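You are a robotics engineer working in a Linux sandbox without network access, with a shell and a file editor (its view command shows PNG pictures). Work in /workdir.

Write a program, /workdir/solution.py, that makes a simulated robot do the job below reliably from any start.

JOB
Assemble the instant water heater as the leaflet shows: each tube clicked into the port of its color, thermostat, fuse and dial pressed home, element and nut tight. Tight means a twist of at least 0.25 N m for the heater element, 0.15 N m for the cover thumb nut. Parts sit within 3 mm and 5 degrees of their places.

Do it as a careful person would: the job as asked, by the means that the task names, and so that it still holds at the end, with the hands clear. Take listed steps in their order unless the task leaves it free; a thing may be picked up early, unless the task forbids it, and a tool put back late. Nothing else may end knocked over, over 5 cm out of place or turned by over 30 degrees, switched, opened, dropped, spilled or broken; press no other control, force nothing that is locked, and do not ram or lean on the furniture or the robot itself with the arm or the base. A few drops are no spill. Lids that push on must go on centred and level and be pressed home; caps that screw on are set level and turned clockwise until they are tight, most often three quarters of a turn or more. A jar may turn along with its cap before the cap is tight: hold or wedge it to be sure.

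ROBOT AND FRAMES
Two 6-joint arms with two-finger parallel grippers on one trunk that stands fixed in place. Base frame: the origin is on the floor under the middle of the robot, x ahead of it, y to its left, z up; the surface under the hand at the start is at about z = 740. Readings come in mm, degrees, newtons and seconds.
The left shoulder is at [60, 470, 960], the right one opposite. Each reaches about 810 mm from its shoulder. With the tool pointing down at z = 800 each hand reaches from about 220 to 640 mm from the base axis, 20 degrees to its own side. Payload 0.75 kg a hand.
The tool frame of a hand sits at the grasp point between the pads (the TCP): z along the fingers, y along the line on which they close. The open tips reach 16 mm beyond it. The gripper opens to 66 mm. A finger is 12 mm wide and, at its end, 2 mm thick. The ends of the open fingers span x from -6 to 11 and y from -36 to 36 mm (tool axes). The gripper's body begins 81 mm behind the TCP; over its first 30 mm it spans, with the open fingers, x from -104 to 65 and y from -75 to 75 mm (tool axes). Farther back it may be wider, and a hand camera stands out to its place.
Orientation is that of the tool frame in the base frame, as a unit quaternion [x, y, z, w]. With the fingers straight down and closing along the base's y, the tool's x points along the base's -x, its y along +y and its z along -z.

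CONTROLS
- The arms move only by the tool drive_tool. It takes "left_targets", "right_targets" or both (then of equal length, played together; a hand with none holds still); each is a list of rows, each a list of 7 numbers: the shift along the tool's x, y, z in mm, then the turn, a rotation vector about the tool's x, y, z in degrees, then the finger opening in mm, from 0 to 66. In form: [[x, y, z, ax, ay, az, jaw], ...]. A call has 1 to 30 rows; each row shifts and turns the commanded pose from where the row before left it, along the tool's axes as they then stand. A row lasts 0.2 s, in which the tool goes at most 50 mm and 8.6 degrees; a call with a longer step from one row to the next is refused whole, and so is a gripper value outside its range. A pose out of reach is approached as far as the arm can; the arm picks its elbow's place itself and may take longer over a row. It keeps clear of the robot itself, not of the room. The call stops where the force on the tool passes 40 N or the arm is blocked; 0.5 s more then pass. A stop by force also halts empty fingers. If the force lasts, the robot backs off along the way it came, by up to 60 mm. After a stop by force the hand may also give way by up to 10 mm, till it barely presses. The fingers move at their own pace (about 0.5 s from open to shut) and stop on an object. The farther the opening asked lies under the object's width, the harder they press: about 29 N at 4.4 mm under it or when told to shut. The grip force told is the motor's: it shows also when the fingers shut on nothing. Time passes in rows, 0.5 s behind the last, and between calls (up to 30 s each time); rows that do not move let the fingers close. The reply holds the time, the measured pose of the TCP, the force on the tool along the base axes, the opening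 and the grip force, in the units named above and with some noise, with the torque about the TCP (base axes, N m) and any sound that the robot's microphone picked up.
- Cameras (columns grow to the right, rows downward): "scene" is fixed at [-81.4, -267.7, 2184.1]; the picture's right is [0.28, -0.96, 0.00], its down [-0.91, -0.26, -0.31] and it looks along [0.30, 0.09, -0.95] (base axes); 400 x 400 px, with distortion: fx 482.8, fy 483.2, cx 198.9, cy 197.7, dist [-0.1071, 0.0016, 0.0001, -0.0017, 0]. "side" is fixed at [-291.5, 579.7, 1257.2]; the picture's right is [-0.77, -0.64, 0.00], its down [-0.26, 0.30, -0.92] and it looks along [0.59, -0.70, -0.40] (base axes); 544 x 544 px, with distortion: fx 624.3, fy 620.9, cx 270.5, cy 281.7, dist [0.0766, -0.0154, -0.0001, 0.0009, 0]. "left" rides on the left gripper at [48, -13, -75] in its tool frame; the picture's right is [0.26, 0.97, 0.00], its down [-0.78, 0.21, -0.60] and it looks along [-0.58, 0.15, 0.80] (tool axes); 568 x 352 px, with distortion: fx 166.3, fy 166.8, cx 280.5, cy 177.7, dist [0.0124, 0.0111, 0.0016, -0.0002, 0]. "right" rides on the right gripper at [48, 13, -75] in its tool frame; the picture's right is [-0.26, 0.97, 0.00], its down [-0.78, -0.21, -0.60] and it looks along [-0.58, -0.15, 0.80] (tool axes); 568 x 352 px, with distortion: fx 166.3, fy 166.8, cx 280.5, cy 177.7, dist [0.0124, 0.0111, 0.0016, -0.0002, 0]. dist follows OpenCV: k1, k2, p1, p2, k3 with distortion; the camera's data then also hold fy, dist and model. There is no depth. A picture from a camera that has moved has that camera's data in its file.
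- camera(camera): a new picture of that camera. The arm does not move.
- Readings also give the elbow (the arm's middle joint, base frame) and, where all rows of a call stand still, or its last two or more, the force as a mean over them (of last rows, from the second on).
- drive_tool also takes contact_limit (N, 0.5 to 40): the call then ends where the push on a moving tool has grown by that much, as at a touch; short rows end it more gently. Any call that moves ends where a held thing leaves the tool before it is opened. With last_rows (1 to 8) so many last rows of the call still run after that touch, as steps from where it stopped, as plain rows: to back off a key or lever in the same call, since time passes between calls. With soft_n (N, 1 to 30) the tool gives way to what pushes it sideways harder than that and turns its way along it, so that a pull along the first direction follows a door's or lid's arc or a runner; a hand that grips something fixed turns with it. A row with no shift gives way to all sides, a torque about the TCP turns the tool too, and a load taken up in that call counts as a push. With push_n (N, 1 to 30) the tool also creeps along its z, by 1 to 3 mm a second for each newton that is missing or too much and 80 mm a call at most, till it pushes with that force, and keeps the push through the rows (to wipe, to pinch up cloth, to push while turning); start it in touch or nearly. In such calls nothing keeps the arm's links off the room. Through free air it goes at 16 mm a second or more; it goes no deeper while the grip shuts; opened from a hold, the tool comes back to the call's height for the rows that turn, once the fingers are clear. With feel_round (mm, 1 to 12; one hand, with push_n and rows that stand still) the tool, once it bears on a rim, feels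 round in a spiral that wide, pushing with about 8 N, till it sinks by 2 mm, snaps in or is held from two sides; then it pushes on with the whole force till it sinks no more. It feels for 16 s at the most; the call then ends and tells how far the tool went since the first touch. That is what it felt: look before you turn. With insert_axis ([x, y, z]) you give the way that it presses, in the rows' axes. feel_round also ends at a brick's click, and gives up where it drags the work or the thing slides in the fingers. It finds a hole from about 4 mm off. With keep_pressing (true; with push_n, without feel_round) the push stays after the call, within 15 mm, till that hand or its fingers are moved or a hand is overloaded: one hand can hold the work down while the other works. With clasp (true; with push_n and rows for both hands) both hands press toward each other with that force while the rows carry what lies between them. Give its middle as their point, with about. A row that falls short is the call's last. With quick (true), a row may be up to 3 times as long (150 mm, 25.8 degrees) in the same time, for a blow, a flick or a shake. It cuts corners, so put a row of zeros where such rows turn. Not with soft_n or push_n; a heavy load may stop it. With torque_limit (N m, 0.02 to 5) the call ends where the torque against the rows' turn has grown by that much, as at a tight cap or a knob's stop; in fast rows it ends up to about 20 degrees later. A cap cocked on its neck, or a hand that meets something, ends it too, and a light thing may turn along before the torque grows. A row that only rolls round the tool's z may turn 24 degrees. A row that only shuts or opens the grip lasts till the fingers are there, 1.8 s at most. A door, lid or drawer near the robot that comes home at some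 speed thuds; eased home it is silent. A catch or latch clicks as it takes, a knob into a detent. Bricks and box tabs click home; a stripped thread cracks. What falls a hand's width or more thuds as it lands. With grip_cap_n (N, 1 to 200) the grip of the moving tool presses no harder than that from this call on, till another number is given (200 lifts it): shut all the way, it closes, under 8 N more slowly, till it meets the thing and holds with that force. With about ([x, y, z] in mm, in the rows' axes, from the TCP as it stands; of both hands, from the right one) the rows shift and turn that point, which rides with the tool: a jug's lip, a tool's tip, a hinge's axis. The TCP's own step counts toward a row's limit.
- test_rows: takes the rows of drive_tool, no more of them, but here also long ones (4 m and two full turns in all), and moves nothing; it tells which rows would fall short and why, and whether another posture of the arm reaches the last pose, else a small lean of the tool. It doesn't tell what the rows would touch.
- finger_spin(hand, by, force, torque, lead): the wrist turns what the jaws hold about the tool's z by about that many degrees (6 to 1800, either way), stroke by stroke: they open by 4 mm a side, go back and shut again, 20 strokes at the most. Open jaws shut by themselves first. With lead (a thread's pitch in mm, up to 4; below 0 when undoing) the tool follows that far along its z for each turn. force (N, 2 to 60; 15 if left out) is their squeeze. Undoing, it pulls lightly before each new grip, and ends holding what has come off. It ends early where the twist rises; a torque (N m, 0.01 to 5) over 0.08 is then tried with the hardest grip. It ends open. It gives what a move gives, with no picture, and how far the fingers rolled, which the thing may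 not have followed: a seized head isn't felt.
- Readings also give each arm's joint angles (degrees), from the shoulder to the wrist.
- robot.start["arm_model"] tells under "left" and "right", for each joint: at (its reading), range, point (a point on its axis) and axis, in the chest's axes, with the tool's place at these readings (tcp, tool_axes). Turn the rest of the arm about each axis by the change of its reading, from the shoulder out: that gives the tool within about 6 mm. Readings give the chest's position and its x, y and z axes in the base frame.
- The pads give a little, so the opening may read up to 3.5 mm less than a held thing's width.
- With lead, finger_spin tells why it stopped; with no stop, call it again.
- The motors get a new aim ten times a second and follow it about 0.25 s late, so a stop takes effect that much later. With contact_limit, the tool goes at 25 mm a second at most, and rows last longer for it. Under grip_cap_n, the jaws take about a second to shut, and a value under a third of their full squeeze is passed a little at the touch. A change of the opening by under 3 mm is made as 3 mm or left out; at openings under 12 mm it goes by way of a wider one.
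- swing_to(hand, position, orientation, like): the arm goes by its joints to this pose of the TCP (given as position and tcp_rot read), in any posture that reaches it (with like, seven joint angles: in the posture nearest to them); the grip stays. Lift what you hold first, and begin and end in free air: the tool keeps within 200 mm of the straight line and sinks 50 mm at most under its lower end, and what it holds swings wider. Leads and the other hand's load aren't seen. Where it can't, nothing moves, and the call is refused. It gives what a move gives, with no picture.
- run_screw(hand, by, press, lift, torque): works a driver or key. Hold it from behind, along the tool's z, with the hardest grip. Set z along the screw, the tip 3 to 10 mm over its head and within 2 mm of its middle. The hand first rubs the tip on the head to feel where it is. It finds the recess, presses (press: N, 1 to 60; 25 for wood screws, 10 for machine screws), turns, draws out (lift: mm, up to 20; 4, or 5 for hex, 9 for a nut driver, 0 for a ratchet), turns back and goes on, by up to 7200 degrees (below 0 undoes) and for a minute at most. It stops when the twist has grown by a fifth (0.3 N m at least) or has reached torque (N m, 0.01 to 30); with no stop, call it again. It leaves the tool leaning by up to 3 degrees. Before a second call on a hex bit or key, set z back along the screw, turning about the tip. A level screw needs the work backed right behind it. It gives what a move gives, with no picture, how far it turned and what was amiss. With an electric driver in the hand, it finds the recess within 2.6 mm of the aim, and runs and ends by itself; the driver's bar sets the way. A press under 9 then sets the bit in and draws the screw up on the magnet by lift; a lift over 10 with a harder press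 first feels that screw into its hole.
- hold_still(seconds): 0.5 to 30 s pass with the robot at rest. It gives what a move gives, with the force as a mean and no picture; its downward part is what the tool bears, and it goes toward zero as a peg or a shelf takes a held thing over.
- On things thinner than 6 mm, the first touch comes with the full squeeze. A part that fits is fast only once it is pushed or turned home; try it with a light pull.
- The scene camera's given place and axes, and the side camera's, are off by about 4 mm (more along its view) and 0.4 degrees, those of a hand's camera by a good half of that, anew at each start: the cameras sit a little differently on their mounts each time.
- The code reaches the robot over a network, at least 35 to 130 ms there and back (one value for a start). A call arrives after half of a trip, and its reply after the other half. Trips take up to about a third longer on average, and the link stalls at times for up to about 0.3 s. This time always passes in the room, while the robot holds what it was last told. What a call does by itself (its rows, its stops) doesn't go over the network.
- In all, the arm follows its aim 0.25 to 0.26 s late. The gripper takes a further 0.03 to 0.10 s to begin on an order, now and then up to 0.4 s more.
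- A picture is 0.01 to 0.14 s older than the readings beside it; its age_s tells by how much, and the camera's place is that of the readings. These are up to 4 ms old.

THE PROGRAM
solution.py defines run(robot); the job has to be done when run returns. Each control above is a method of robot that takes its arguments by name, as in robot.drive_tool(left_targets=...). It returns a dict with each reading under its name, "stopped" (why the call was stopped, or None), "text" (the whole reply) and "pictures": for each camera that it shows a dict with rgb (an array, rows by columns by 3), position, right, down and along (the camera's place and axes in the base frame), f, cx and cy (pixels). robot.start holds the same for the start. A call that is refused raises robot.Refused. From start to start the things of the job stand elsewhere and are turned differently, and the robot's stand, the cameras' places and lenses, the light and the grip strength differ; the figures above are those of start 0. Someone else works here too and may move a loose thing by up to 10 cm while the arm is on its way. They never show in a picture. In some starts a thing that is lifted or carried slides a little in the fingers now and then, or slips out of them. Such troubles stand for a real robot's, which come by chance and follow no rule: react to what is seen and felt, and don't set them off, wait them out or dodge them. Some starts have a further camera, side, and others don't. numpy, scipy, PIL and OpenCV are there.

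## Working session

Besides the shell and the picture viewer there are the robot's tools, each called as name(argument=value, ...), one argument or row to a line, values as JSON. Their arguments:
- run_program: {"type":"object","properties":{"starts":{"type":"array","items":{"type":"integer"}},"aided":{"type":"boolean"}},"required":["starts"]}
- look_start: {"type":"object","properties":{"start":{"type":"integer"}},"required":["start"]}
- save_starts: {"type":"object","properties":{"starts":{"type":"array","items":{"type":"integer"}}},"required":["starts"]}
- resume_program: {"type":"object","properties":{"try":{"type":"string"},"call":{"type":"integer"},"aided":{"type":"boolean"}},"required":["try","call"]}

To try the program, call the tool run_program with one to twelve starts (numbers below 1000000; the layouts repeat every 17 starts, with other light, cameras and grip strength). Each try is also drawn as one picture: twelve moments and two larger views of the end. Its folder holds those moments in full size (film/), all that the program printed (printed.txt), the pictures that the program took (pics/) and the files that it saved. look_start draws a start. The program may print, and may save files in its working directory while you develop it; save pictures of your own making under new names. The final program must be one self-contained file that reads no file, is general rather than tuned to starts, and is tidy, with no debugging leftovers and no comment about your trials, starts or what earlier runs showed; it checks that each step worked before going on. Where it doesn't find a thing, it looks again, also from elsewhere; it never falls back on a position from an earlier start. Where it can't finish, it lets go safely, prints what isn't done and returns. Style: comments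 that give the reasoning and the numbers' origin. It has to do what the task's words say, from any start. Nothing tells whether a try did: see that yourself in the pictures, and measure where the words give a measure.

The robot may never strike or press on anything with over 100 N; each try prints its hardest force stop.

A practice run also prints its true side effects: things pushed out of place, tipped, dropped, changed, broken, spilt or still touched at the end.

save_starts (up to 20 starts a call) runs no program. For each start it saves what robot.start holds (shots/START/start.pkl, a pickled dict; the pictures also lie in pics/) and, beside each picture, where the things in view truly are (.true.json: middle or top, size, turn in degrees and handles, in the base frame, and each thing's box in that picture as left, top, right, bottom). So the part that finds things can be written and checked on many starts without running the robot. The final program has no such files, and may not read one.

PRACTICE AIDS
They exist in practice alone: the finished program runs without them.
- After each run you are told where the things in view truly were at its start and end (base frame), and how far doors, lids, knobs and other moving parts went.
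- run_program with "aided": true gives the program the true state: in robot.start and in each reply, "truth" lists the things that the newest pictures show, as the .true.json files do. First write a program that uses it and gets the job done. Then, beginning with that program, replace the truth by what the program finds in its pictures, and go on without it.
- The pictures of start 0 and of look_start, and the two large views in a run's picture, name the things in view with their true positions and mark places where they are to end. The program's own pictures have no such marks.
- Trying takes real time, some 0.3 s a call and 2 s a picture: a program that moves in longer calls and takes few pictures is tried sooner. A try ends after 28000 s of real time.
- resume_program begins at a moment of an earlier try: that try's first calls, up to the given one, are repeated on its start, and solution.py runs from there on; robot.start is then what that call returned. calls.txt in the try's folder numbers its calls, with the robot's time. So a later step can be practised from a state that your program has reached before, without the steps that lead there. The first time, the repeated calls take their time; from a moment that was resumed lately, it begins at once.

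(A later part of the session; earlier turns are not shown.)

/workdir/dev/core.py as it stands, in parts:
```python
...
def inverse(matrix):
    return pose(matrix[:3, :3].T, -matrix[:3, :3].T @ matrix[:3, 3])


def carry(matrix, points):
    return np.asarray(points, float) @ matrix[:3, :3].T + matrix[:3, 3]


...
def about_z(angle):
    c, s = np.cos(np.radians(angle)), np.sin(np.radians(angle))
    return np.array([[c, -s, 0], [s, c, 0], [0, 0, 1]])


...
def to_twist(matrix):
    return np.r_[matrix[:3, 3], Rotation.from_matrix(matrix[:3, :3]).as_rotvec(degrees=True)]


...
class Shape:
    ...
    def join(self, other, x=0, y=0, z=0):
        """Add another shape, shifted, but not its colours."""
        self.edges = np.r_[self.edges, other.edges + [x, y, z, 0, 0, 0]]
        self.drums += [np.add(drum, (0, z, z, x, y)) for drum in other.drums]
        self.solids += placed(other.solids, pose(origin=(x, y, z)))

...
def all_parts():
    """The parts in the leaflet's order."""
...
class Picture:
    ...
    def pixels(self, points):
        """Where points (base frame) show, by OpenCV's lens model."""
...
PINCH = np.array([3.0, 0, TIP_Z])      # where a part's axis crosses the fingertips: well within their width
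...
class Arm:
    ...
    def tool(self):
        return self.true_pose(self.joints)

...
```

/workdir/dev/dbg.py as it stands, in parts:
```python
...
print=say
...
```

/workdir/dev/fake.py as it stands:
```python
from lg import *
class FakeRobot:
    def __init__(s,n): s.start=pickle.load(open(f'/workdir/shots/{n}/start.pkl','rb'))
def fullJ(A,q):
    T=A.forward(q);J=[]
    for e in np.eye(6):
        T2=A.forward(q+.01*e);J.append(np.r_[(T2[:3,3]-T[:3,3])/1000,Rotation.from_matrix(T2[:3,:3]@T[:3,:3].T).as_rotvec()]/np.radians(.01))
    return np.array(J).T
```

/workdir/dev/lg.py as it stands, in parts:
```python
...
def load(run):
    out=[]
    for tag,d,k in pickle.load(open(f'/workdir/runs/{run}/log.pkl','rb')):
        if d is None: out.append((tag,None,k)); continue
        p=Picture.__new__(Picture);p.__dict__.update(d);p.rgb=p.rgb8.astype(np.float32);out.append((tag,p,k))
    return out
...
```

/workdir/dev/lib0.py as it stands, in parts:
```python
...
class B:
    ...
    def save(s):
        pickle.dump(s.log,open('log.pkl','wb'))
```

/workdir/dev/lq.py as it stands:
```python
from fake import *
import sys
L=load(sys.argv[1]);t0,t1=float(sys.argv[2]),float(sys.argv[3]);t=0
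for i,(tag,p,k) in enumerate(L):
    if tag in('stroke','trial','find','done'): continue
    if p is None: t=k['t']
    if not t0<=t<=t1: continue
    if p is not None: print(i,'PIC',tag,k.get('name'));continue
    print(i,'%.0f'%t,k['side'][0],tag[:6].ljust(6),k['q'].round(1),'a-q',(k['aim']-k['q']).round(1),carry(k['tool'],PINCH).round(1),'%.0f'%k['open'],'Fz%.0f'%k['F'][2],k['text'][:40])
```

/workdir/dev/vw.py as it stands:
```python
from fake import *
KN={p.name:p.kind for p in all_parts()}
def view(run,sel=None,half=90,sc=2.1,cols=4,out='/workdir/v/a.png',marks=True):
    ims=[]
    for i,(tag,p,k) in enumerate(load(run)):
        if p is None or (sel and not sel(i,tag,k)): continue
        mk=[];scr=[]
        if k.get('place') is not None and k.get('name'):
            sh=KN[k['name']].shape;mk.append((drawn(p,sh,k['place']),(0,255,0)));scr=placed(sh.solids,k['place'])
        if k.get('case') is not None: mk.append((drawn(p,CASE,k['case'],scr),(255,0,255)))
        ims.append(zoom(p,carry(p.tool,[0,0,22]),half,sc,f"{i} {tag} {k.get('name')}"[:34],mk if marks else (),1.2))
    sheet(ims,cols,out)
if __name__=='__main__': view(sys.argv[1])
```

View /workdir/v/a.png

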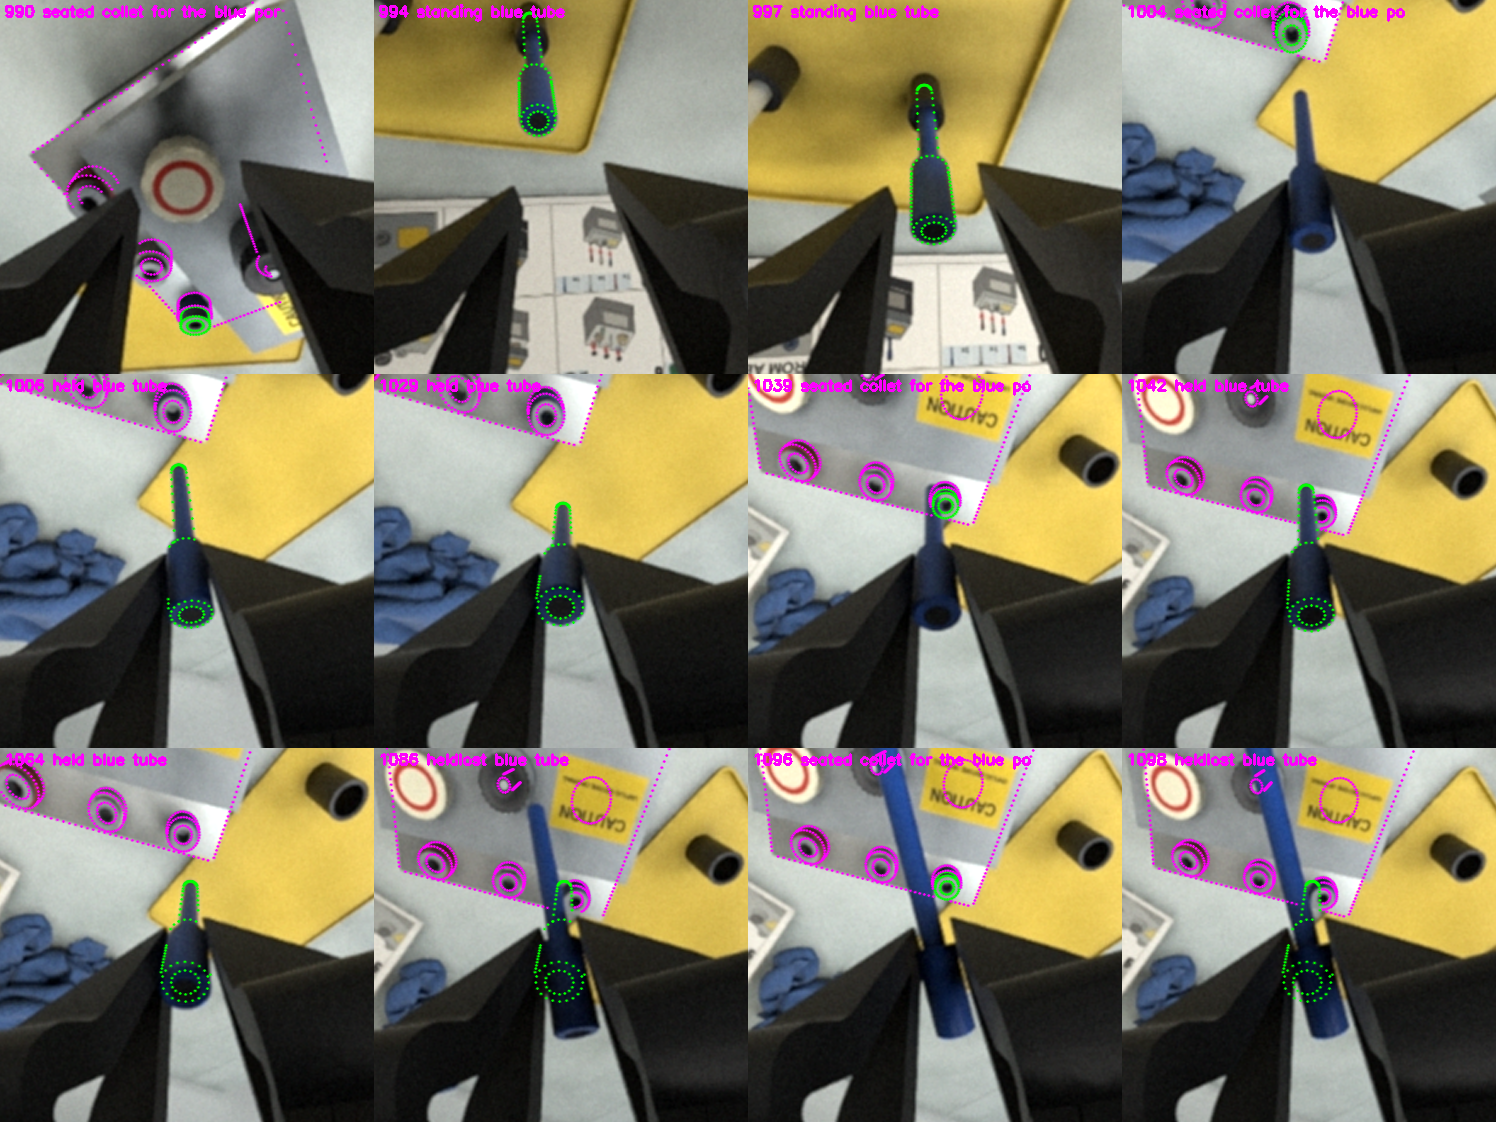

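```bash
cd /workdir/runs/031_start35; head -3 calls.txt; awk '{print}' calls.txt | grep -n camera | awk -F'[: ]+' '{print}' | grep -E ' 1(6[89]|7[0-4])[0-9]' | cut -c1-140; ls pics | tail -70 | tr '\n' ' '; ls film
```

```text
1 0.8 s swing_to
2 1.6 s swing_to
3 7.0 s drive_tool
1002:1002 1680.6 s camera
1009:1009 1694.3 s camera
1011:1011 1696.0 s camera
1013:1013 1698.0 s camera
1017:1017 1702.5 s camera
1035:1035 1737.3 s camera
1037:1037 1739.8 s camera
634_right.json 634_right.png 638_right.json 638_right.png 652_right.json 652_right.png 656_right.json 656_right.png 663_right.json 663_right.png 671_right.json 671_right.png 673_right.json 673_right.png 676_right.json 676_right.png 686_right.json 686_right.png 688_right.json 688_right.png 702_right.json 702_right.png 707_right.json 707_right.png 718_right.json 718_right.png 725_right.json 725_right.png 727_right.json 727_right.png 730_right.json 730_right.png 741_right.json 741_right.png 742_right.json 742_right.png 747_right.json 747_right.png 753_right.json 753_right.png 762_right.json 762_right.png 763_right.json 763_right.png 766_right.json 766_right.png 776_right.json 776_right.png 780_right.json 780_right.png 784_right.json 784_right.png 844_right.json 844_right.png 849_right.json 849_right.png 852_right.json 852_right.png 902_right.json 902_right.png 907_right.json 907_right.png 910_right.json 910_right.png 959_right.json 959_right.png 964_right.json 964_right.png 967_right.json 967_right.png 00_0s.png
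01_56s.png
02_115s.png
03_241s.png
04_381s.png
05_584s.png
06_802s.png
07_994s.png
08_1226s.png
09_1673s.png
10_2059s.png
11_2467s.png
```

```bash
cd /workdir/dev; python3 - <<'E'
from vw import *
import json
from PIL import Image
run='031_start35';L=load(run);tag,p,k=L[1006];hold=inverse(p.tool)@k['place']
print(to_twist(hold),tilt if 0 else '')
import glob
print([f.split('/')[-1] for f in sorted(glob.glob(f'../runs/{run}/pics/10[0-3]*png'))])
ims=[]
for n in (1011,1013,1017,1035):
    f=[x for x in glob.glob(f'../runs/{run}/pics/*png') if int(x.split('/')[-1].split('_')[0]) in(n,)]
    if not f: continue
    im=np.array(Image.open(f[0]).convert('RGB'));c=p.pixels(carry(p.tool@hold,[0,0,8])[None])[0].astype(int)
    crop=cv2.resize(im[c[1]-45:c[1]+45,c[0]-35:c[0]+35],None,fx=5.5,fy=5.5,interpolation=cv2.INTER_CUBIC)
    ims.append(crop)
Image.fromarray(np.hstack(ims)).save('../v/a.png')
for i,(tag,p,k) in enumerate(L):
    if tag=='trial' and 'tube' in k['name']: print(i,k)
    if 985<i<1045 and p is not None and k.get('place') is not None: print(i,tag,to_twist(inverse(p.tool)@k['place']).round(1) if tag=='held' else k['place'][:3,3].round(1), k['case'][:3,3].round(1) if 'case' in k else '')
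E
```

```text
[  17.45   -0.18   91.59   21.44 -166.56   -2.7 ] 
['1018_right.png', '1023_right.png', '1029_right.png', '1037_right.png', '1039_right.png']Traceback (most recent call last):
  File "<stdin>", line 15, in <module>
    return _nx.concatenate(arrs, 1, dtype=dtype, casting=casting)
           ~~~~~~~~~~~~~~~^^^^^^^^^^^^^^^^^^^^^^^^^^^^^^^^^^^^^^^
ValueError: need at least one array to concatenate
```

View /workdir/v/a.png

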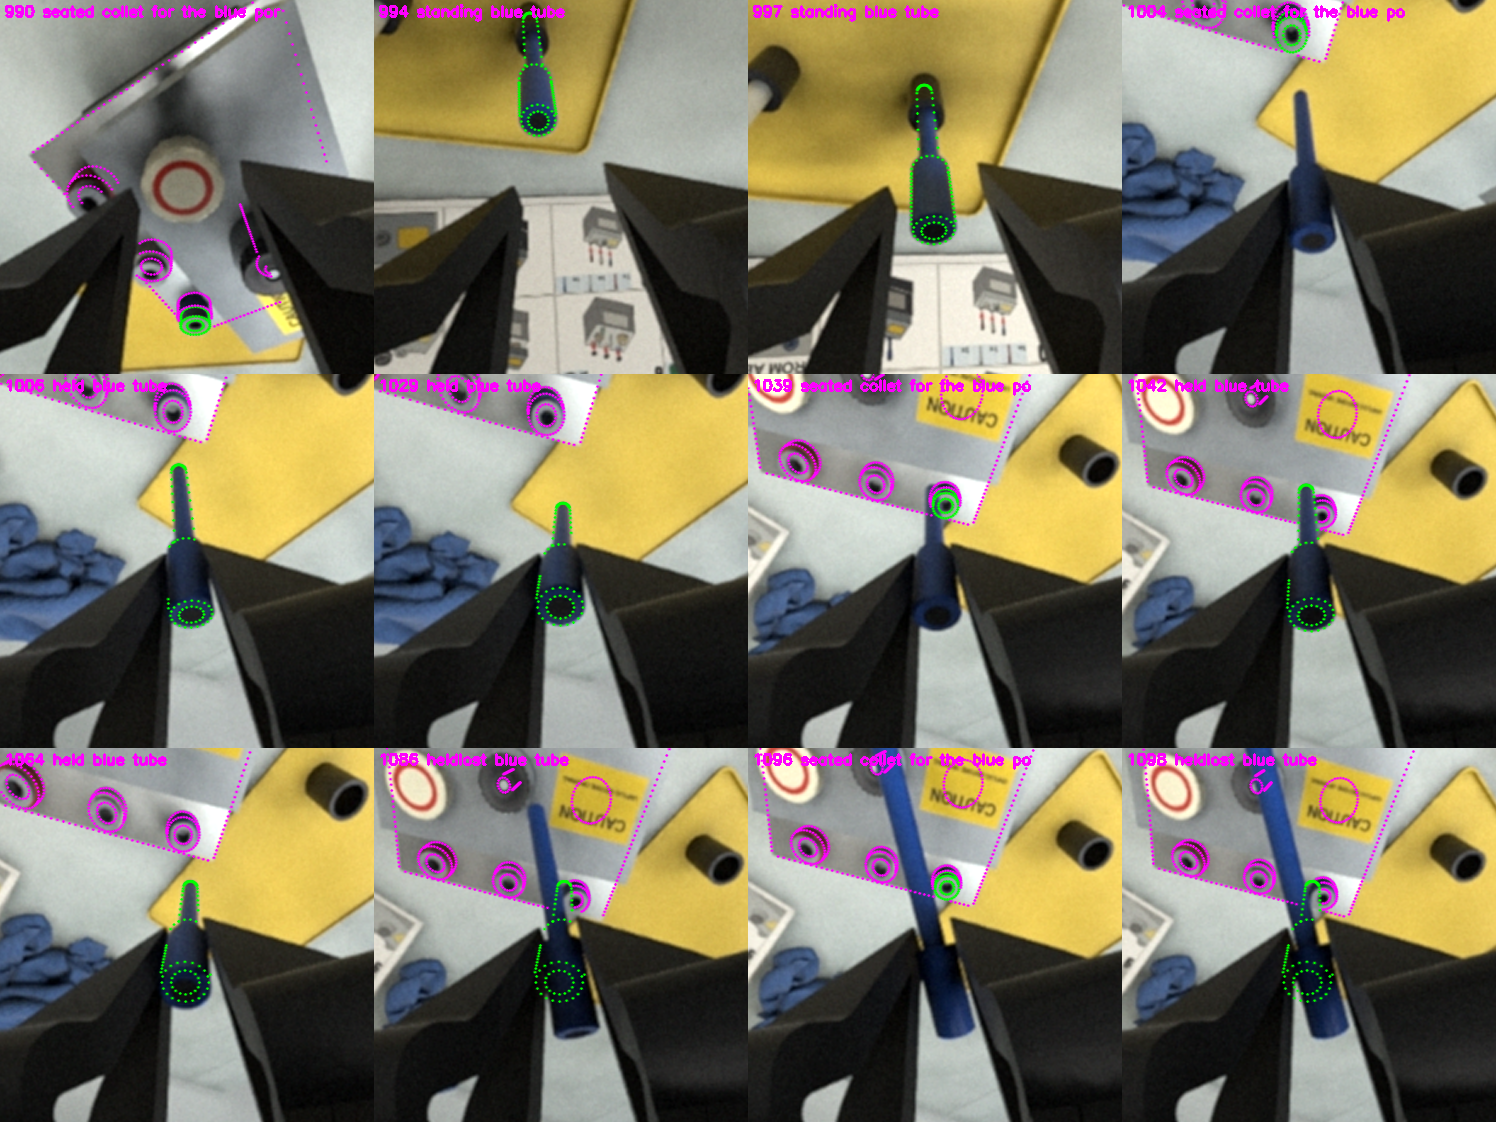

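```bash
cd /workdir/runs/031_start35; sed -n 1009,1036p calls.txt | tr '\n' ';'; echo; ls pics | grep png | sed 's/_.*//' | sort -n | tr '\n' ' ' | tail -c 400; echo; grep -c camera calls.txt; ls pics/*png | wc -l; cat pics/1018_right.json | head -c 700; cat ../029_start24/solution.py | tail -20
```

```text
1009 1694.3 s camera;1010 1695.9 s drive_tool;1011 1696.0 s camera;1012 1698.0 s drive_tool;1013 1698.0 s camera;1014 1699.6 s drive_tool;1015 1701.1 s drive_tool;1016 1702.5 s drive_tool;1017 1702.5 s camera;1018 1704.1 s drive_tool;1019 1705.7 s drive_tool;1020 1707.2 s drive_tool;1021 1708.5 s drive_tool;1022 1709.7 s drive_tool;1023 1713.7 s drive_tool;1024 1715.0 s drive_tool;1025 1719.0 s drive_tool;1026 1720.1 s drive_tool;1027 1724.1 s drive_tool;1028 1725.9 s drive_tool;1029 1727.7 s drive_tool;1030 1729.4 s drive_tool;1031 1730.8 s drive_tool;1032 1733.5 s drive_tool;1033 1735.5 s drive_tool;1034 1737.2 s drive_tool;1035 1737.3 s camera;1036 1739.8 s drive_tool;
1039 1042 1057 1062 1065 1072 1074 1076 1080 1098 1100 1110 1113 1115 1120 1137 1139 1147 1160 1162 1172 1174 1176 1183 1198 1200 1210 1212 1214 1220 1233 1235 1241 1260 1262 1268 1281 1283 1285 1287 1290 1292 1294 1296 1299 1301 1303 1310 1328 1330 1336 1354 1356 1366 1370 1372 1378 1394 1396 1402 1420 1422 1432 1434 1436 1443 1456 1458 1464 1482 1484 1490 1506 1508 1519 1521 1523 1533 1535 1538 
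203
207
{"position": [375.7, -125.3, 1037.3], "right": [-0.9933, -0.1052, 0.0487], "down": [-0.0552, 0.7984, 0.5995], "along": [-0.1021, 0.5928, -0.7989], "f": 166.3, "cx": 280.5, "cy": 177.7, "fy": 166.8, "dist": [0.0124, 0.0111, 0.0016, -0.0002, 0], "model": "radial", "age_s": 0.038}def run(robot):
    robot.camera(camera="scene")
```

```bash
cd /workdir/dev; python3 - <<'E'
from vw import *
import json,glob
from PIL import Image
run='031_start35';L=load(run);tag,p,k=L[1006];hold=inverse(p.tool)@k['place']
fs=sorted(glob.glob(f'../runs/{run}/pics/*json'),key=lambda f:int(f.split('/')[-1].split('_')[0]))
rgb=p.rgb.astype('uint8')
j=[i for i,f in enumerate(fs) if f.endswith('right.json') and 1000<int(f.split('/')[-1].split('_')[0])<1120 and np.array_equal(np.array(Image.open(f[:-4]+'png').convert('RGB')),rgb)][0]
ims=[]
for f in fs[j:j+4]:
    print(f)
    im=np.array(Image.open(f[:-4]+'png').convert('RGB'));c=p.pixels(carry(p.tool@hold,[0,0,8])[None])[0].astype(int)
    crop=cv2.resize(im[c[1]-45:c[1]+45,c[0]-35:c[0]+35],None,fx=5.5,fy=5.5,interpolation=cv2.INTER_CUBIC)
    ims.append(crop)
Image.fromarray(np.hstack(ims)).save('../v/a.png')
for i,(tag,p,k) in enumerate(L):
    if tag=='trial' and 'tube' in k['name'] and i<1100: print(i,k)
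    if 985<i<1045 and p is not None and k.get('place') is not None: print(i,tag,to_twist(inverse(p.tool)@k['place']).round(1) if tag=='held' else k['place'][:3,3].round(1), k['case'][:3,3].round(1) if 'case' in k else '')
E
```

```text
../runs/031_start35/pics/1074_right.json
../runs/031_start35/pics/1076_right.json
../runs/031_start35/pics/1080_right.json
../runs/031_start35/pics/1098_right.json
990 seated [412.4   3.  885.6] [392.3 -67.2 880.1]
994 standing [ 474.4 -309.4  742.7] 
997 standing [ 474.8 -309.7  743.2] 
1004 seated [412.6   4.  883.5] [392.4 -66.1 879.7]
1006 held [  17.5   -0.2   91.6   21.4 -166.6   -2.7] [392.4 -66.1 879.7]
1021 {'t': 1724.1, 'name': 'blue tube', 'a': array([-0.82, -0.15, 23.88]), 'b': array([ 1.93, -4.11,  0.18]), 'ok': True, 'F': -4.5, 'lean': 12}
1029 held [ -2.8   0.1  89.3 -22.3 175.5  -0.4] [392.7 -66.4 879.6]
1039 seated [412.6   3.4 883.2] [392.4 -66.7 879.1]
1042 held [   7.4    0.1   89.    21.8 -174.3   -1.2] [392.4 -66.7 879.1]
1056 {'t': 1781.3, 'name': 'blue tube', 'a': array([-0.91,  1.85, 21.08]), 'b': array([ 0.91, -1.98,  1.8 ]), 'ok': True, 'F': -0.6, 'lean': 12}
1081 {'t': 1821.3, 'name': 'blue tube', 'a': array([-1.37,  0.07, 26.96]), 'b': array([-3.68,  1.98, 25.36]), 'ok': False, 'F': 12.7, 'lean': 12}
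```

View /workdir/v/a.png

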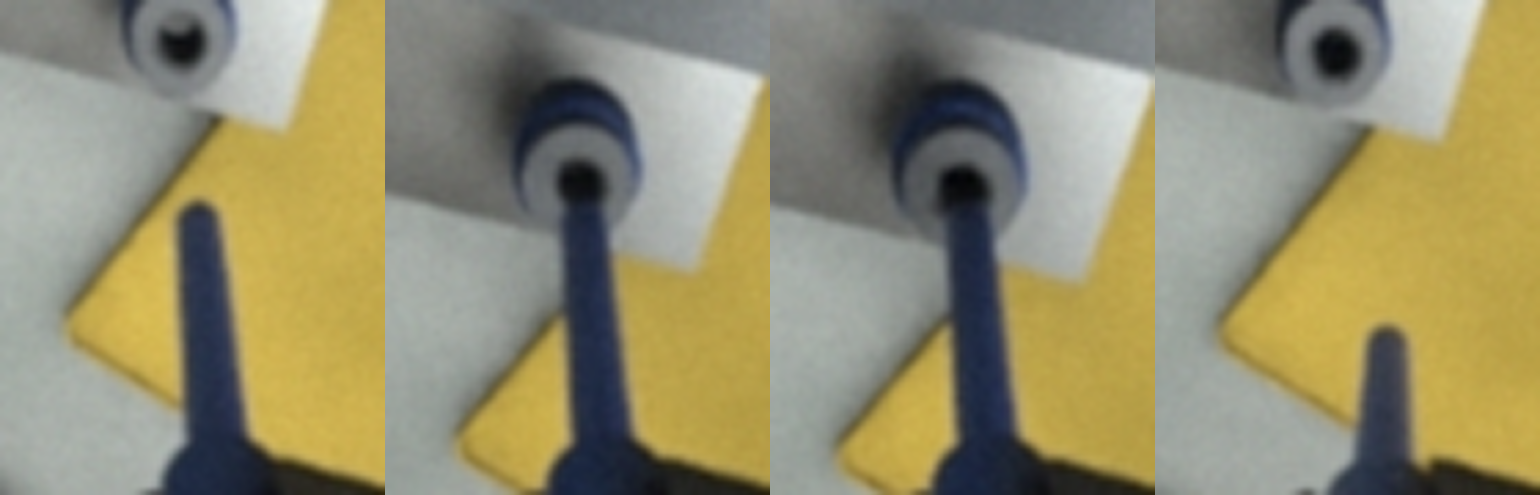

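```bash
cd /workdir; cat > solution.py <<'E'
def run(robot):
    r=robot.camera(camera="right")
    for t in r.get("truth",[]):
        if t["name"] in("blue inlet tube","port collet"): print(t)
E
```

```text
(no output)
```

resume_program(
  try="031_start35",
  call=1027,
  aided=true,
)

```text
start 35: the program ran to its end; ended at 1724 s after 1 calls; force stops 1, the hardest at 40 N; side effects: inst inlet is still touched; picture: runs/032_start35/film.png
truly, at the start (base frame, mm): instant heater case middle [384.0, -59.0, 839.0], turned -64.0 degrees; heater gasket middle [292.0, 272.0, 748.0], turned -89.0 degrees; port collet middle [366.0, -287.0, 751.0], turned -98.0 degrees; port collet middle [356.0, -357.0, 751.0], turned -98.0 degrees; port collet middle [346.0, -426.0, 751.0], turned -98.0 degrees; wiring cover middle [482.0, 204.0, 768.0], turned -89.0 degrees; heater element middle [298.0, 132.0, 790.0], turned -89.0 degrees; thermostat middle [297.0, 202.0, 766.0], turned -89.0 degrees; thermal fuse middle [367.0, 272.0, 752.0], turned -89.0 degrees; cover thumb nut middle [284.0, -295.0, 750.0], turned -98.0 degrees; thermostat dial middle [270.0, -394.0, 751.0], turned -98.0 degrees; blue inlet tube middle [465.0, -302.0, 794.0], turned -98.0 degrees; white vent tube middle [455.0, -371.0, 794.0], turned -98.0 degrees; red outlet tube middle [445.0, -440.0, 794.0], turned -98.0 degrees; heater tray middle [397.0, 203.0, 778.0], turned -89.0 degrees; tube tray middle [376.0, -359.0, 757.0], turned -98.0 degrees
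truly, at the end (base frame, mm): instant heater case middle [383.0, -59.0, 839.0], turned -64.0 degrees; heater gasket middle [345.0, -25.0, 883.0], turned -156.0 degrees; port collet middle [426.0, -38.0, 892.0], turned -87.0 degrees; port collet middle [449.0, -87.0, 892.0], turned -126.0 degrees; port collet middle [402.0, 11.0, 892.0], turned -42.0 degrees; wiring cover middle [364.0, -68.0, 903.0], turned -62.0 degrees; heater element middle [345.0, -25.0, 861.0], turned -109.0 degrees; thermostat middle [401.0, -108.0, 902.0], turned -63.0 degrees; thermal fuse middle [367.0, -124.0, 887.0], turned 178.0 degrees; cover thumb nut middle [368.0, -73.0, 934.0], turned -100.0 degrees; thermostat dial middle [401.0, -108.0, 922.0], turned -5.0 degrees; blue inlet tube middle [401.0, 9.0, 931.0], turned -62.0 degrees; white vent tube middle [455.0, -371.0, 794.0], turned -98.0 degrees; red outlet tube middle [445.0, -440.0, 794.0], turned -98.0 degrees; heater tray middle [398.0, 203.0, 778.0], turned -89.0 degrees; blue work t-shirt middle [777.0, 49.0, 780.0], its own corners (two of the hem, then the upper outer ends) [[660.0, 59.0, 742.0], [788.0, 67.0, 742.0], [677.0, -55.0, 742.0], [704.0, 119.0, 741.0]], the middle of its top edge [911.0, 25.0, 745.0], 13% lying open
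{'name': 'port collet', 'centre': [426.0, -38.0, 892.0], 'size': [20.0, 19.0, 14.0], 'yaw': -87.0, 'tilt': 0, 'foot_top_z': [885.0, 899.0]}
{'name': 'port collet', 'centre': [449.0, -87.0, 892.0], 'size': [20.0, 19.0, 14.0], 'yaw': -126.0, 'tilt': 0, 'foot_top_z': [885.0, 899.0]}
{'name': 'port collet', 'centre': [402.0, 11.0, 892.0], 'size': [20.0, 19.0, 14.0], 'yaw': -42.0, 'tilt': 0, 'foot_top_z': [885.0, 899.0]}
{'name': 'blue inlet tube', 'centre': [401.0, 9.0, 931.0], 'size': [14.0, 14.0, 100.0], 'yaw': -62.0, 'tilt': 3, 'foot_top_z': [881.0, 982.0]}
```

```bash
cd /workdir/dev; cat > t28.py <<'E'
from fake import *
import glob,os
want=sys.argv[1]
for d in sorted(sum((glob.glob(f'../runs/{r}_start*') for r in sys.argv[2:]),[])):
    run=os.path.basename(d);L=load(run);out=run[9:]+':';case=None;n=0
    seats={p.name:p.seat for p in all_parts()}
    for i,(tag,p,k) in enumerate(L):
        if k.get('case') is not None: case=k['case']
        if tag=='trial' and want in k['name'] and k['ok'] and n<4:
            n+=1
            prev=L[i-1][2];S=(case@seats[k['name']])[:3,3];R=about_z(-prev['q'][0]);steps=[prev]
            for t2,p2,k2 in L[i+1:]:
                if t2!='ease': break
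                steps.append(k2)
            steps=steps[:-1]
            off=[R@(carry(s['tool'],PINCH)-S) for s in steps]
            out+=' [e%.0f '%prev['q'][2]+' '.join('%.0f/%.0f'%(o[0],o[1]) for o in (off[0],off[-1]))+' n%d F%.0f]'%(len(off)-1,steps[-1]['F'][2])
    print(out,flush=True)
E
python3 t28.py tube 027 031
```

```text
17: [e35 2/-1 2/-0 n1 F15] [e50 1/0 2/-0 n2 F21] [e67 -0/-1 1/0 n2 F17]
18: [e42 -3/-0 -5/-0 n2 F14] [e40 1/-1 0/-1 n3 F16] [e40 0/-0 0/-1 n3 F24]
19: [e39 -1/1 -1/1 n3 F16] [e48 2/1 3/1 n1 F11] [e69 -4/0 -3/1 n2 F17]
20: [e39 1/0 -0/1 n2 F12] [e42 2/-0 0/-0 n3 F16] [e44 1/1 2/-0 n2 F13]
24:
25: [e50 -3/-0 -1/-0 n3 F21] [e69 0/-1 2/-1 n3 F18] [e83 1/-0 0/-0 n1 F11]
29: [e41 2/0 2/-0 n2 F13] [e70 -1/1 -1/0 n3 F21] [e82 0/-0 3/-0 n2 F14]
30: [e35 2/-0 1/0 n3 F19] [e50 1/-1 3/-0 n3 F25] [e69 1/-0 2/-0 n2 F18]
31: [e36 -1/-1 -3/-1 n2 F14] [e42 1/-2 1/-1 n1 F16] [e64 0/-1 1/-1 n2 F20]
32: [e54 -3/-0 -1/0 n3 F20] [e65 -0/0 2/0 n2 F14] [e75 1/-0 3/0 n2 F17]
33: [e39 0/-0 -1/-1 n2 F13] [e39 1/1 1/0 n1 F11] [e58 -1/0 0/-1 n2 F19]
38: [e41 2/-0 1/-0 n2 F17] [e52 -5/2 -11/2 n5 F25]
22: [e38 1/1 -2/0 n2 F15] [e39 -0/-0 -5/-1 n3 F16] [e35 -0/2 -1/1 n2 F12]
23: [e70 -0/1 0/1 n2 F16] [e73 0/1 1/1 n2 F18] [e78 2/0 4/1 n2 F16]
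24: [e42 -1/1 -3/0 n2 F12] [e42 -1/1 -2/1 n2 F13] [e37 0/0 -1/-0 n2 F12]
26: [e38 1/1 0/1 n3 F21] [e35 1/2 2/2 n1 F16] [e43 -1/1 2/2 n3 F24]
27: [e39 1/1 1/1 n3 F16] [e55 -6/1 -5/1 n3 F19] [e72 1/2 3/1 n2 F19]
28: [e54 0/0 1/-0 n2 F17] [e69 1/-1 2/-0 n2 F20] [e81 0/0 1/0 n3 F25]
34: [e38 1/0 2/0 n3 F27] [e50 -1/1 1/1 n3 F26] [e68 -0/-0 1/-0 n2 F19]
35: [e36 -3/-0 -13/-1 n3 F26] [e11 -5/-0 -9/-1 n3 F21] [e19 -15/-0 -20/-0 n1 F1] [e18 -14/-1 -18/-0 n1 F2]
36: [e39 3/0 3/0 n3 F20] [e48 -1/-1 0/-0 n3 F19] [e69 -1/-0 0/-0 n2 F18]
37: [e38 -2/0 -3/0 n1 F13] [e40 -0/0 -2/0 n3 F17] [e42 0/-0 1/0 n2 F14]
38: [e37 4/1 2/1 n2 F19] [e38 -2/1 -7/1 n3 F21] [e38 -2/0 -5/-0 n3 F20]
39: [e40 -0/0 -3/-0 n2 F12] [e41 -4/-2 -8/-2 n3 F24] [e38 -1/-0 -1/-0 n1 F7]
```

```bash
cd /workdir/dev; python3 t28.py fuse 027 031; python3 t28.py thermostat 031; python3 t28.py dial 031; python3 lq.py 031_start24 885 975 | cut -c1-150 | grep -v nudge
```

```text
17: [e68 -0/-0 0/-0 n3 F25]
18: [e83 3/-0 3/-0 n1 F12]
19: [e57 1/0 0/0 n2 F18]
20: [e70 -1/-0 -0/-0 n1 F9]
24: [e34 0/-0 0/-0 n2 F20]
25: [e44 0/1 1/1 n4 F25]
29: [e101 0/-1 0/-1 n1 F10]
30: [e94 1/-1 -0/-1 n3 F21]
31: [e91 -0/-0 0/-1 n2 F14]
32: [e55 -1/-0 -1/-1 n2 F17]
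33: [e93 0/1 1/-0 n5 F32] [e96 -2/-0 -2/-1 n5 F32] [e97 -2/-1 -2/-1 n5 F29] [e93 2/1 2/0 n5 F28]
38: [e73 -3/0 -0/1 n5 F37] [e77 -2/-1 -2/-1 n5 F33] [e77 -1/-3 -1/-3 n5 F28] [e72 -2/-1 -2/-1 n3 F24]
22: [e69 -0/0 0/0 n2 F16]
23: [e38 -0/0 -1/0 n1 F16]
24: [e35 0/3 1/2 n5 F34] [e38 0/3 1/3 n5 F34] [e41 1/3 1/3 n5 F1] [e35 -1/2 0/1 n5 F35]
26: [e78 -0/1 1/1 n2 F18]
27: [e94 1/0 0/0 n1 F13]
28: [e31 -0/-0 -0/-0 n3 F19]
34: [e68 1/1 1/1 n2 F19]
35: [e85 0/0 0/-0 n3 F18]
36: [e56 1/1 1/0 n3 F22]
37: [e71 -0/-1 -0/-1 n2 F15]
38: [e72 1/1 1/0 n3 F23]
39: [e68 -1/-1 0/-1 n1 F14]
22: [e50 0/1 0/1 n3 F23]
23: [e61 0/1 0/1 n5 F27] [e59 -0/0 1/-0 n5 F35] [e59 0/1 0/0 n4 F32] [e60 1/1 1/0 n3 F25]
24: [e39 1/-1 0/-1 n2 F16]
26: [e65 0/-0 0/-1 n2 F18]
27: [e89 0/1 1/0 n2 F20]
28: [e53 0/-1 0/-1 n3 F25]
34: [e59 1/0 1/-0 n3 F26]
35: [e73 1/2 1/2 n3 F22]
36: [e49 -0/-1 0/-1 n3 F19]
37: [e65 -1/-0 -1/0 n3 F20]
38: [e55 1/3 0/2 n2 F22]
39: [e52 -0/-1 0/-2 n3 F24]
22: [e44 0/-0 1/-1 n2 F19]
23: [e54 -0/1 1/-0 n3 F19]
24: [e34 -1/0 -1/0 n3 F17]
26: [e61 -2/0 -1/0 n2 F20]
27: [e86 0/1 0/0 n2 F18]
28: [e44 0/-0 0/-0 n2 F17]
34: [e54 -1/1 -1/1 n3 F25]
35: [e68 0/1 1/1 n4 F22]
36: [e43 2/-0 2/-1 n2 F20]
37: [e59 1/-0 1/-0 n3 F25]
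38: [e52 0/1 0/0 n3 F25]
39: [e45 0/0 1/-1 n2 F19]
502 889 r follow [ 43.   45.9  33.9  -2.9  91.7 -58.7] a-q [-0.1 -1.8  0.   0.3 -0.3 -0.2] [485.2 -78.3 966.5] 15 Fz4 
503 PIC held fuse
504 892 r follow [ 43.   51.5  34.6  -2.8  91.7 -58.8] a-q [-0.  -1.3 -1.   0.2  0.  -0.1] [482.1 -81.2 906.1] 15 Fz-3 
505 PIC held fuse
506 893 r dip    [ 43.   52.3  34.4  -2.7  91.7 -59. ] a-q [-0.  -0.7 -0.8  0.1 -0.1  0.1] [481.5 -81.3 898.8] 15 Fz-3 
507 894 r dip    [ 43.   52.3  34.8  -2.6  91.1 -59. ] a-q [ 0.  -0.3 -1.2  0.   0.6  0.1] [482.5 -80.4 897.3] 15 Fz4 
508 PIC held fuse
512 900 r dip    [ 43.   53.1  34.1  -3.   91.7 -58.8] a-q [-0.  -2.4 -0.5  0.2 -0.2  0.1] [482.2 -81.6 893.2] 15 Fz-4 
513 902 r dip    [ 43.   53.7  34.2  -2.8  91.7 -58.7] a-q [-0.  -0.9 -0.6  0.1 -0.1 -0.1] [481.1 -82.  886.2] 15 Fz-1 
514 906 r circle [ 43.4  53.5  34.8  -3.   91.  -58.7] a-q [-0.4 -0.7 -1.2  0.3  0.6 -0. ] [479.7 -79.7 884.9] 15 Fz-3 
516 907 r ease   [ 43.3  53.   35.9  -3.   90.1 -58.7] a-q [ 0.   1.  -0.9  0.   1.   0. ] [480.  -79.7 884. ] 15 Fz15 
517 909 r ease   [ 43.3  52.8  36.3  -3.   89.8 -58.7] a-q [ 0.   1.4  0.2  0.1  0.3 -0. ] [480.1 -79.8 884. ] 15 Fz16 
518 911 r ease   [ 43.3  52.4  37.   -2.9  89.2 -58.7] a-q [ 0.   2.3  0.3  0.2  0.6 -0. ] [480.1 -79.8 883.9] 15 Fz18 
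519 913 r ease   [ 43.3  52.1  37.7  -2.9  88.7 -58.7] a-q [ 0.   2.8  0.7  0.2  0.6 -0. ] [480.3 -79.7 883.8] 15 Fz29 
520 914 r ease   [ 43.3  52.1  37.7  -3.   88.6 -58.7] a-q [-0.   3.   1.5  0.4  0.2 -0. ] [480.3 -79.8 883.8] 15 Fz34 
521 916 r ease   [ 43.4  51.9  38.1  -3.1  88.3 -58.8] a-q [-0.  -1.1 -1.2  0.1  0.4  0.1] [480.2 -79.9 884.2] 15 Fz-0 
522 918 r follow [ 43.4  51.9  34.8  -3.2  91.6 -58.7] a-q [-0.  -1.2 -0.9  0.1  0.1 -0.1] [480.3 -80.1 901.7] 15 Fz-0 
523 PIC held fuse
525 921 r dip    [ 43.4  51.7  35.6  -3.7  90.6 -58.8] a-q [-0.  -0.4 -1.8  0.1  1.   0.2] [481.9 -80.8 898.4] 15 Fz3 
526 922 r dip    [ 43.4  52.5  34.3  -3.7  92.  -58.8] a-q [-0.  -0.9 -0.5  0.1 -0.3  0.1] [480.8 -81.7 897.4] 15 Fz-4 
527 PIC held fuse
528 923 r follow [ 42.3  50.6  38.4  -1.1  88.3 -59.7] a-q [ 0.  -1.4 -1.3  0.3  0.6  0.2] [482.8 -81.6 895.3] 15 Fz-1 
530 926 r dip    [ 42.3  50.6  37.9  -0.8  88.6 -59.6] a-q [ 0.  -0.5 -0.7  0.3  0.5  0.1] [482.9 -80.3 898.5] 15 Fz3 
531 927 r dip    [ 42.3  51.1  38.2  -0.7  88.5 -59.5] a-q [-0.  -0.5 -1.1  0.2  0.6  0.1] [481.2 -80.9 891.1] 15 Fz2 
532 928 r dip    [ 42.3  51.6  38.2  -0.8  88.7 -59.6] a-q [-0.1 -0.5 -1.1  0.3  0.4  0.1] [480.2 -81.8 886.5] 15 Fz-0 
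533 933 r circle [ 42.5  51.9  38.   -0.8  88.5 -59.5] a-q [-0.2 -0.8 -0.9  0.3  0.6  0. ] [479.8 -79.8 884.7] 15 Fz-3 
535 934 r ease   [ 42.5  51.6  38.6  -0.9  87.9 -59.5] a-q [-0.   0.8 -0.4  0.   0.7 -0. ] [480.2 -79.7 884.1] 15 Fz15 
536 936 r ease   [ 42.6  51.6  38.6  -1.   87.9 -59.4] a-q [-0.1  1.2  0.6  0.   0.2 -0.1] [480.1 -79.5 883.8] 15 Fz20 
537 938 r ease   [ 42.6  51.6  38.7  -1.   87.8 -59.4] a-q [ 0.   2.   0.9 -0.1  0.2  0. ] [480.  -79.6 883.8] 15 Fz20 
538 940 r ease   [ 42.7  51.2  39.4  -1.3  87.2 -59.3] a-q [-0.1  2.8  0.6  0.2  0.8 -0.1] [480.1 -79.5 883.7] 15 Fz29 
539 941 r ease   [ 42.7  51.1  39.7  -1.4  86.9 -59.4] a-q [-0.   3.1  1.3 -0.   0.6  0.1] [480.3 -79.4 883.6] 15 Fz34 
540 943 r ease   [ 42.8  50.8  40.   -1.5  86.7 -59.3] a-q [-0.1 -1.1 -1.2  0.1  0.4 -0.1] [480.  -79.3 884.1] 15 Fz-2 
541 945 r follow [ 42.8  50.8  37.4  -1.6  89.6 -59.3] a-q [-0.  -1.3 -1.3  0.1  0.3  0. ] [479.6 -80.2 898. ] 15 Fz-3 
542 PIC held fuse
543 947 r follow [ 41.6  49.5  40.4   0.7  86.8 -60.3] a-q [-0.1 -1.3 -1.3  0.3  0.3 -0.1] [482.7 -81.9 896.4] 15 Fz-2 
544 PIC held fuse
548 953 r dip    [ 41.6  49.3  40.6   1.   86.1 -60.1] a-q [-0.  -0.6 -1.5  0.2  0.9 -0. ] [483.7 -79.8 896.8] 15 Fz4 
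549 954 r dip    [ 41.6  49.7  40.3   1.   86.6 -60.2] a-q [-0.  -0.6 -1.2  0.2  0.4 -0. ] [482.5 -80.9 894.1] 15 Fz1 
550 956 r dip    [ 41.6  49.9  40.8   0.8  86.  -60.1] a-q [-0.1  0.  -1.7  0.4  1.  -0.1] [483.  -80.8 890.5] 15 Fz4 
551 960 r circle [ 41.9  50.3  40.9   0.8  86.1 -60.1] a-q [-0.4 -0.4 -1.8  0.4  0.9 -0.1] [479.8 -79.7 885.2] 15 Fz-2 
553 961 r ease   [ 42.   50.   41.6   0.7  85.4 -60.1] a-q [-0.   0.8 -0.4 -0.1  0.9 -0. ] [480.  -79.5 884.1] 15 Fz13 
554 963 r ease   [ 42.   49.4  42.9   0.7  84.4 -60.1] a-q [-0.   1.9 -0.6 -0.2  1.4 -0. ] [480.  -79.5 884.1] 15 Fz16 
555 965 r ease   [ 42.1  49.2  43.2   0.3  84.1 -60.1] a-q [-0.1  2.1  0.7 -0.   0.8  0. ] [480.2 -79.5 884. ] 15 Fz25 
556 967 r ease   [ 42.1  48.9  43.8   0.3  83.5 -60.2] a-q [-0.   2.8  0.7 -0.3  1.   0.1] [480.2 -79.5 884.1] 15 Fz29 
557 969 r ease   [ 42.2  48.5  44.4   0.2  83.  -60.1] a-q [0. 0. 0. 0. 0. 0.] [480.  -79.5 884.5] 15 Fz1 stopped in row 6 (right hand): the force
558 970 r ease   [ 42.2  48.1  43.8   0.1  82.9 -60. ] a-q [-0.  -0.9 -0.2  0.1  0.3 -0.1] [482.4 -77.1 892. ] 15 Fz-0 
559 972 r follow [ 42.2  47.6  41.7   0.1  84.1 -60. ] a-q [ 0.  -0.9 -0.1  0.   0.3  0.1] [485.4 -74.7 908.8] 15 Fz1 
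560 974 r follow [ 42.2  40.8  41.4   0.2  83.8 -60.1] a-q [-0.  -0.2 -0.5 -0.1  0.4  0. ] [488.1 -71.4 979.9] 15 Fz-1 
```

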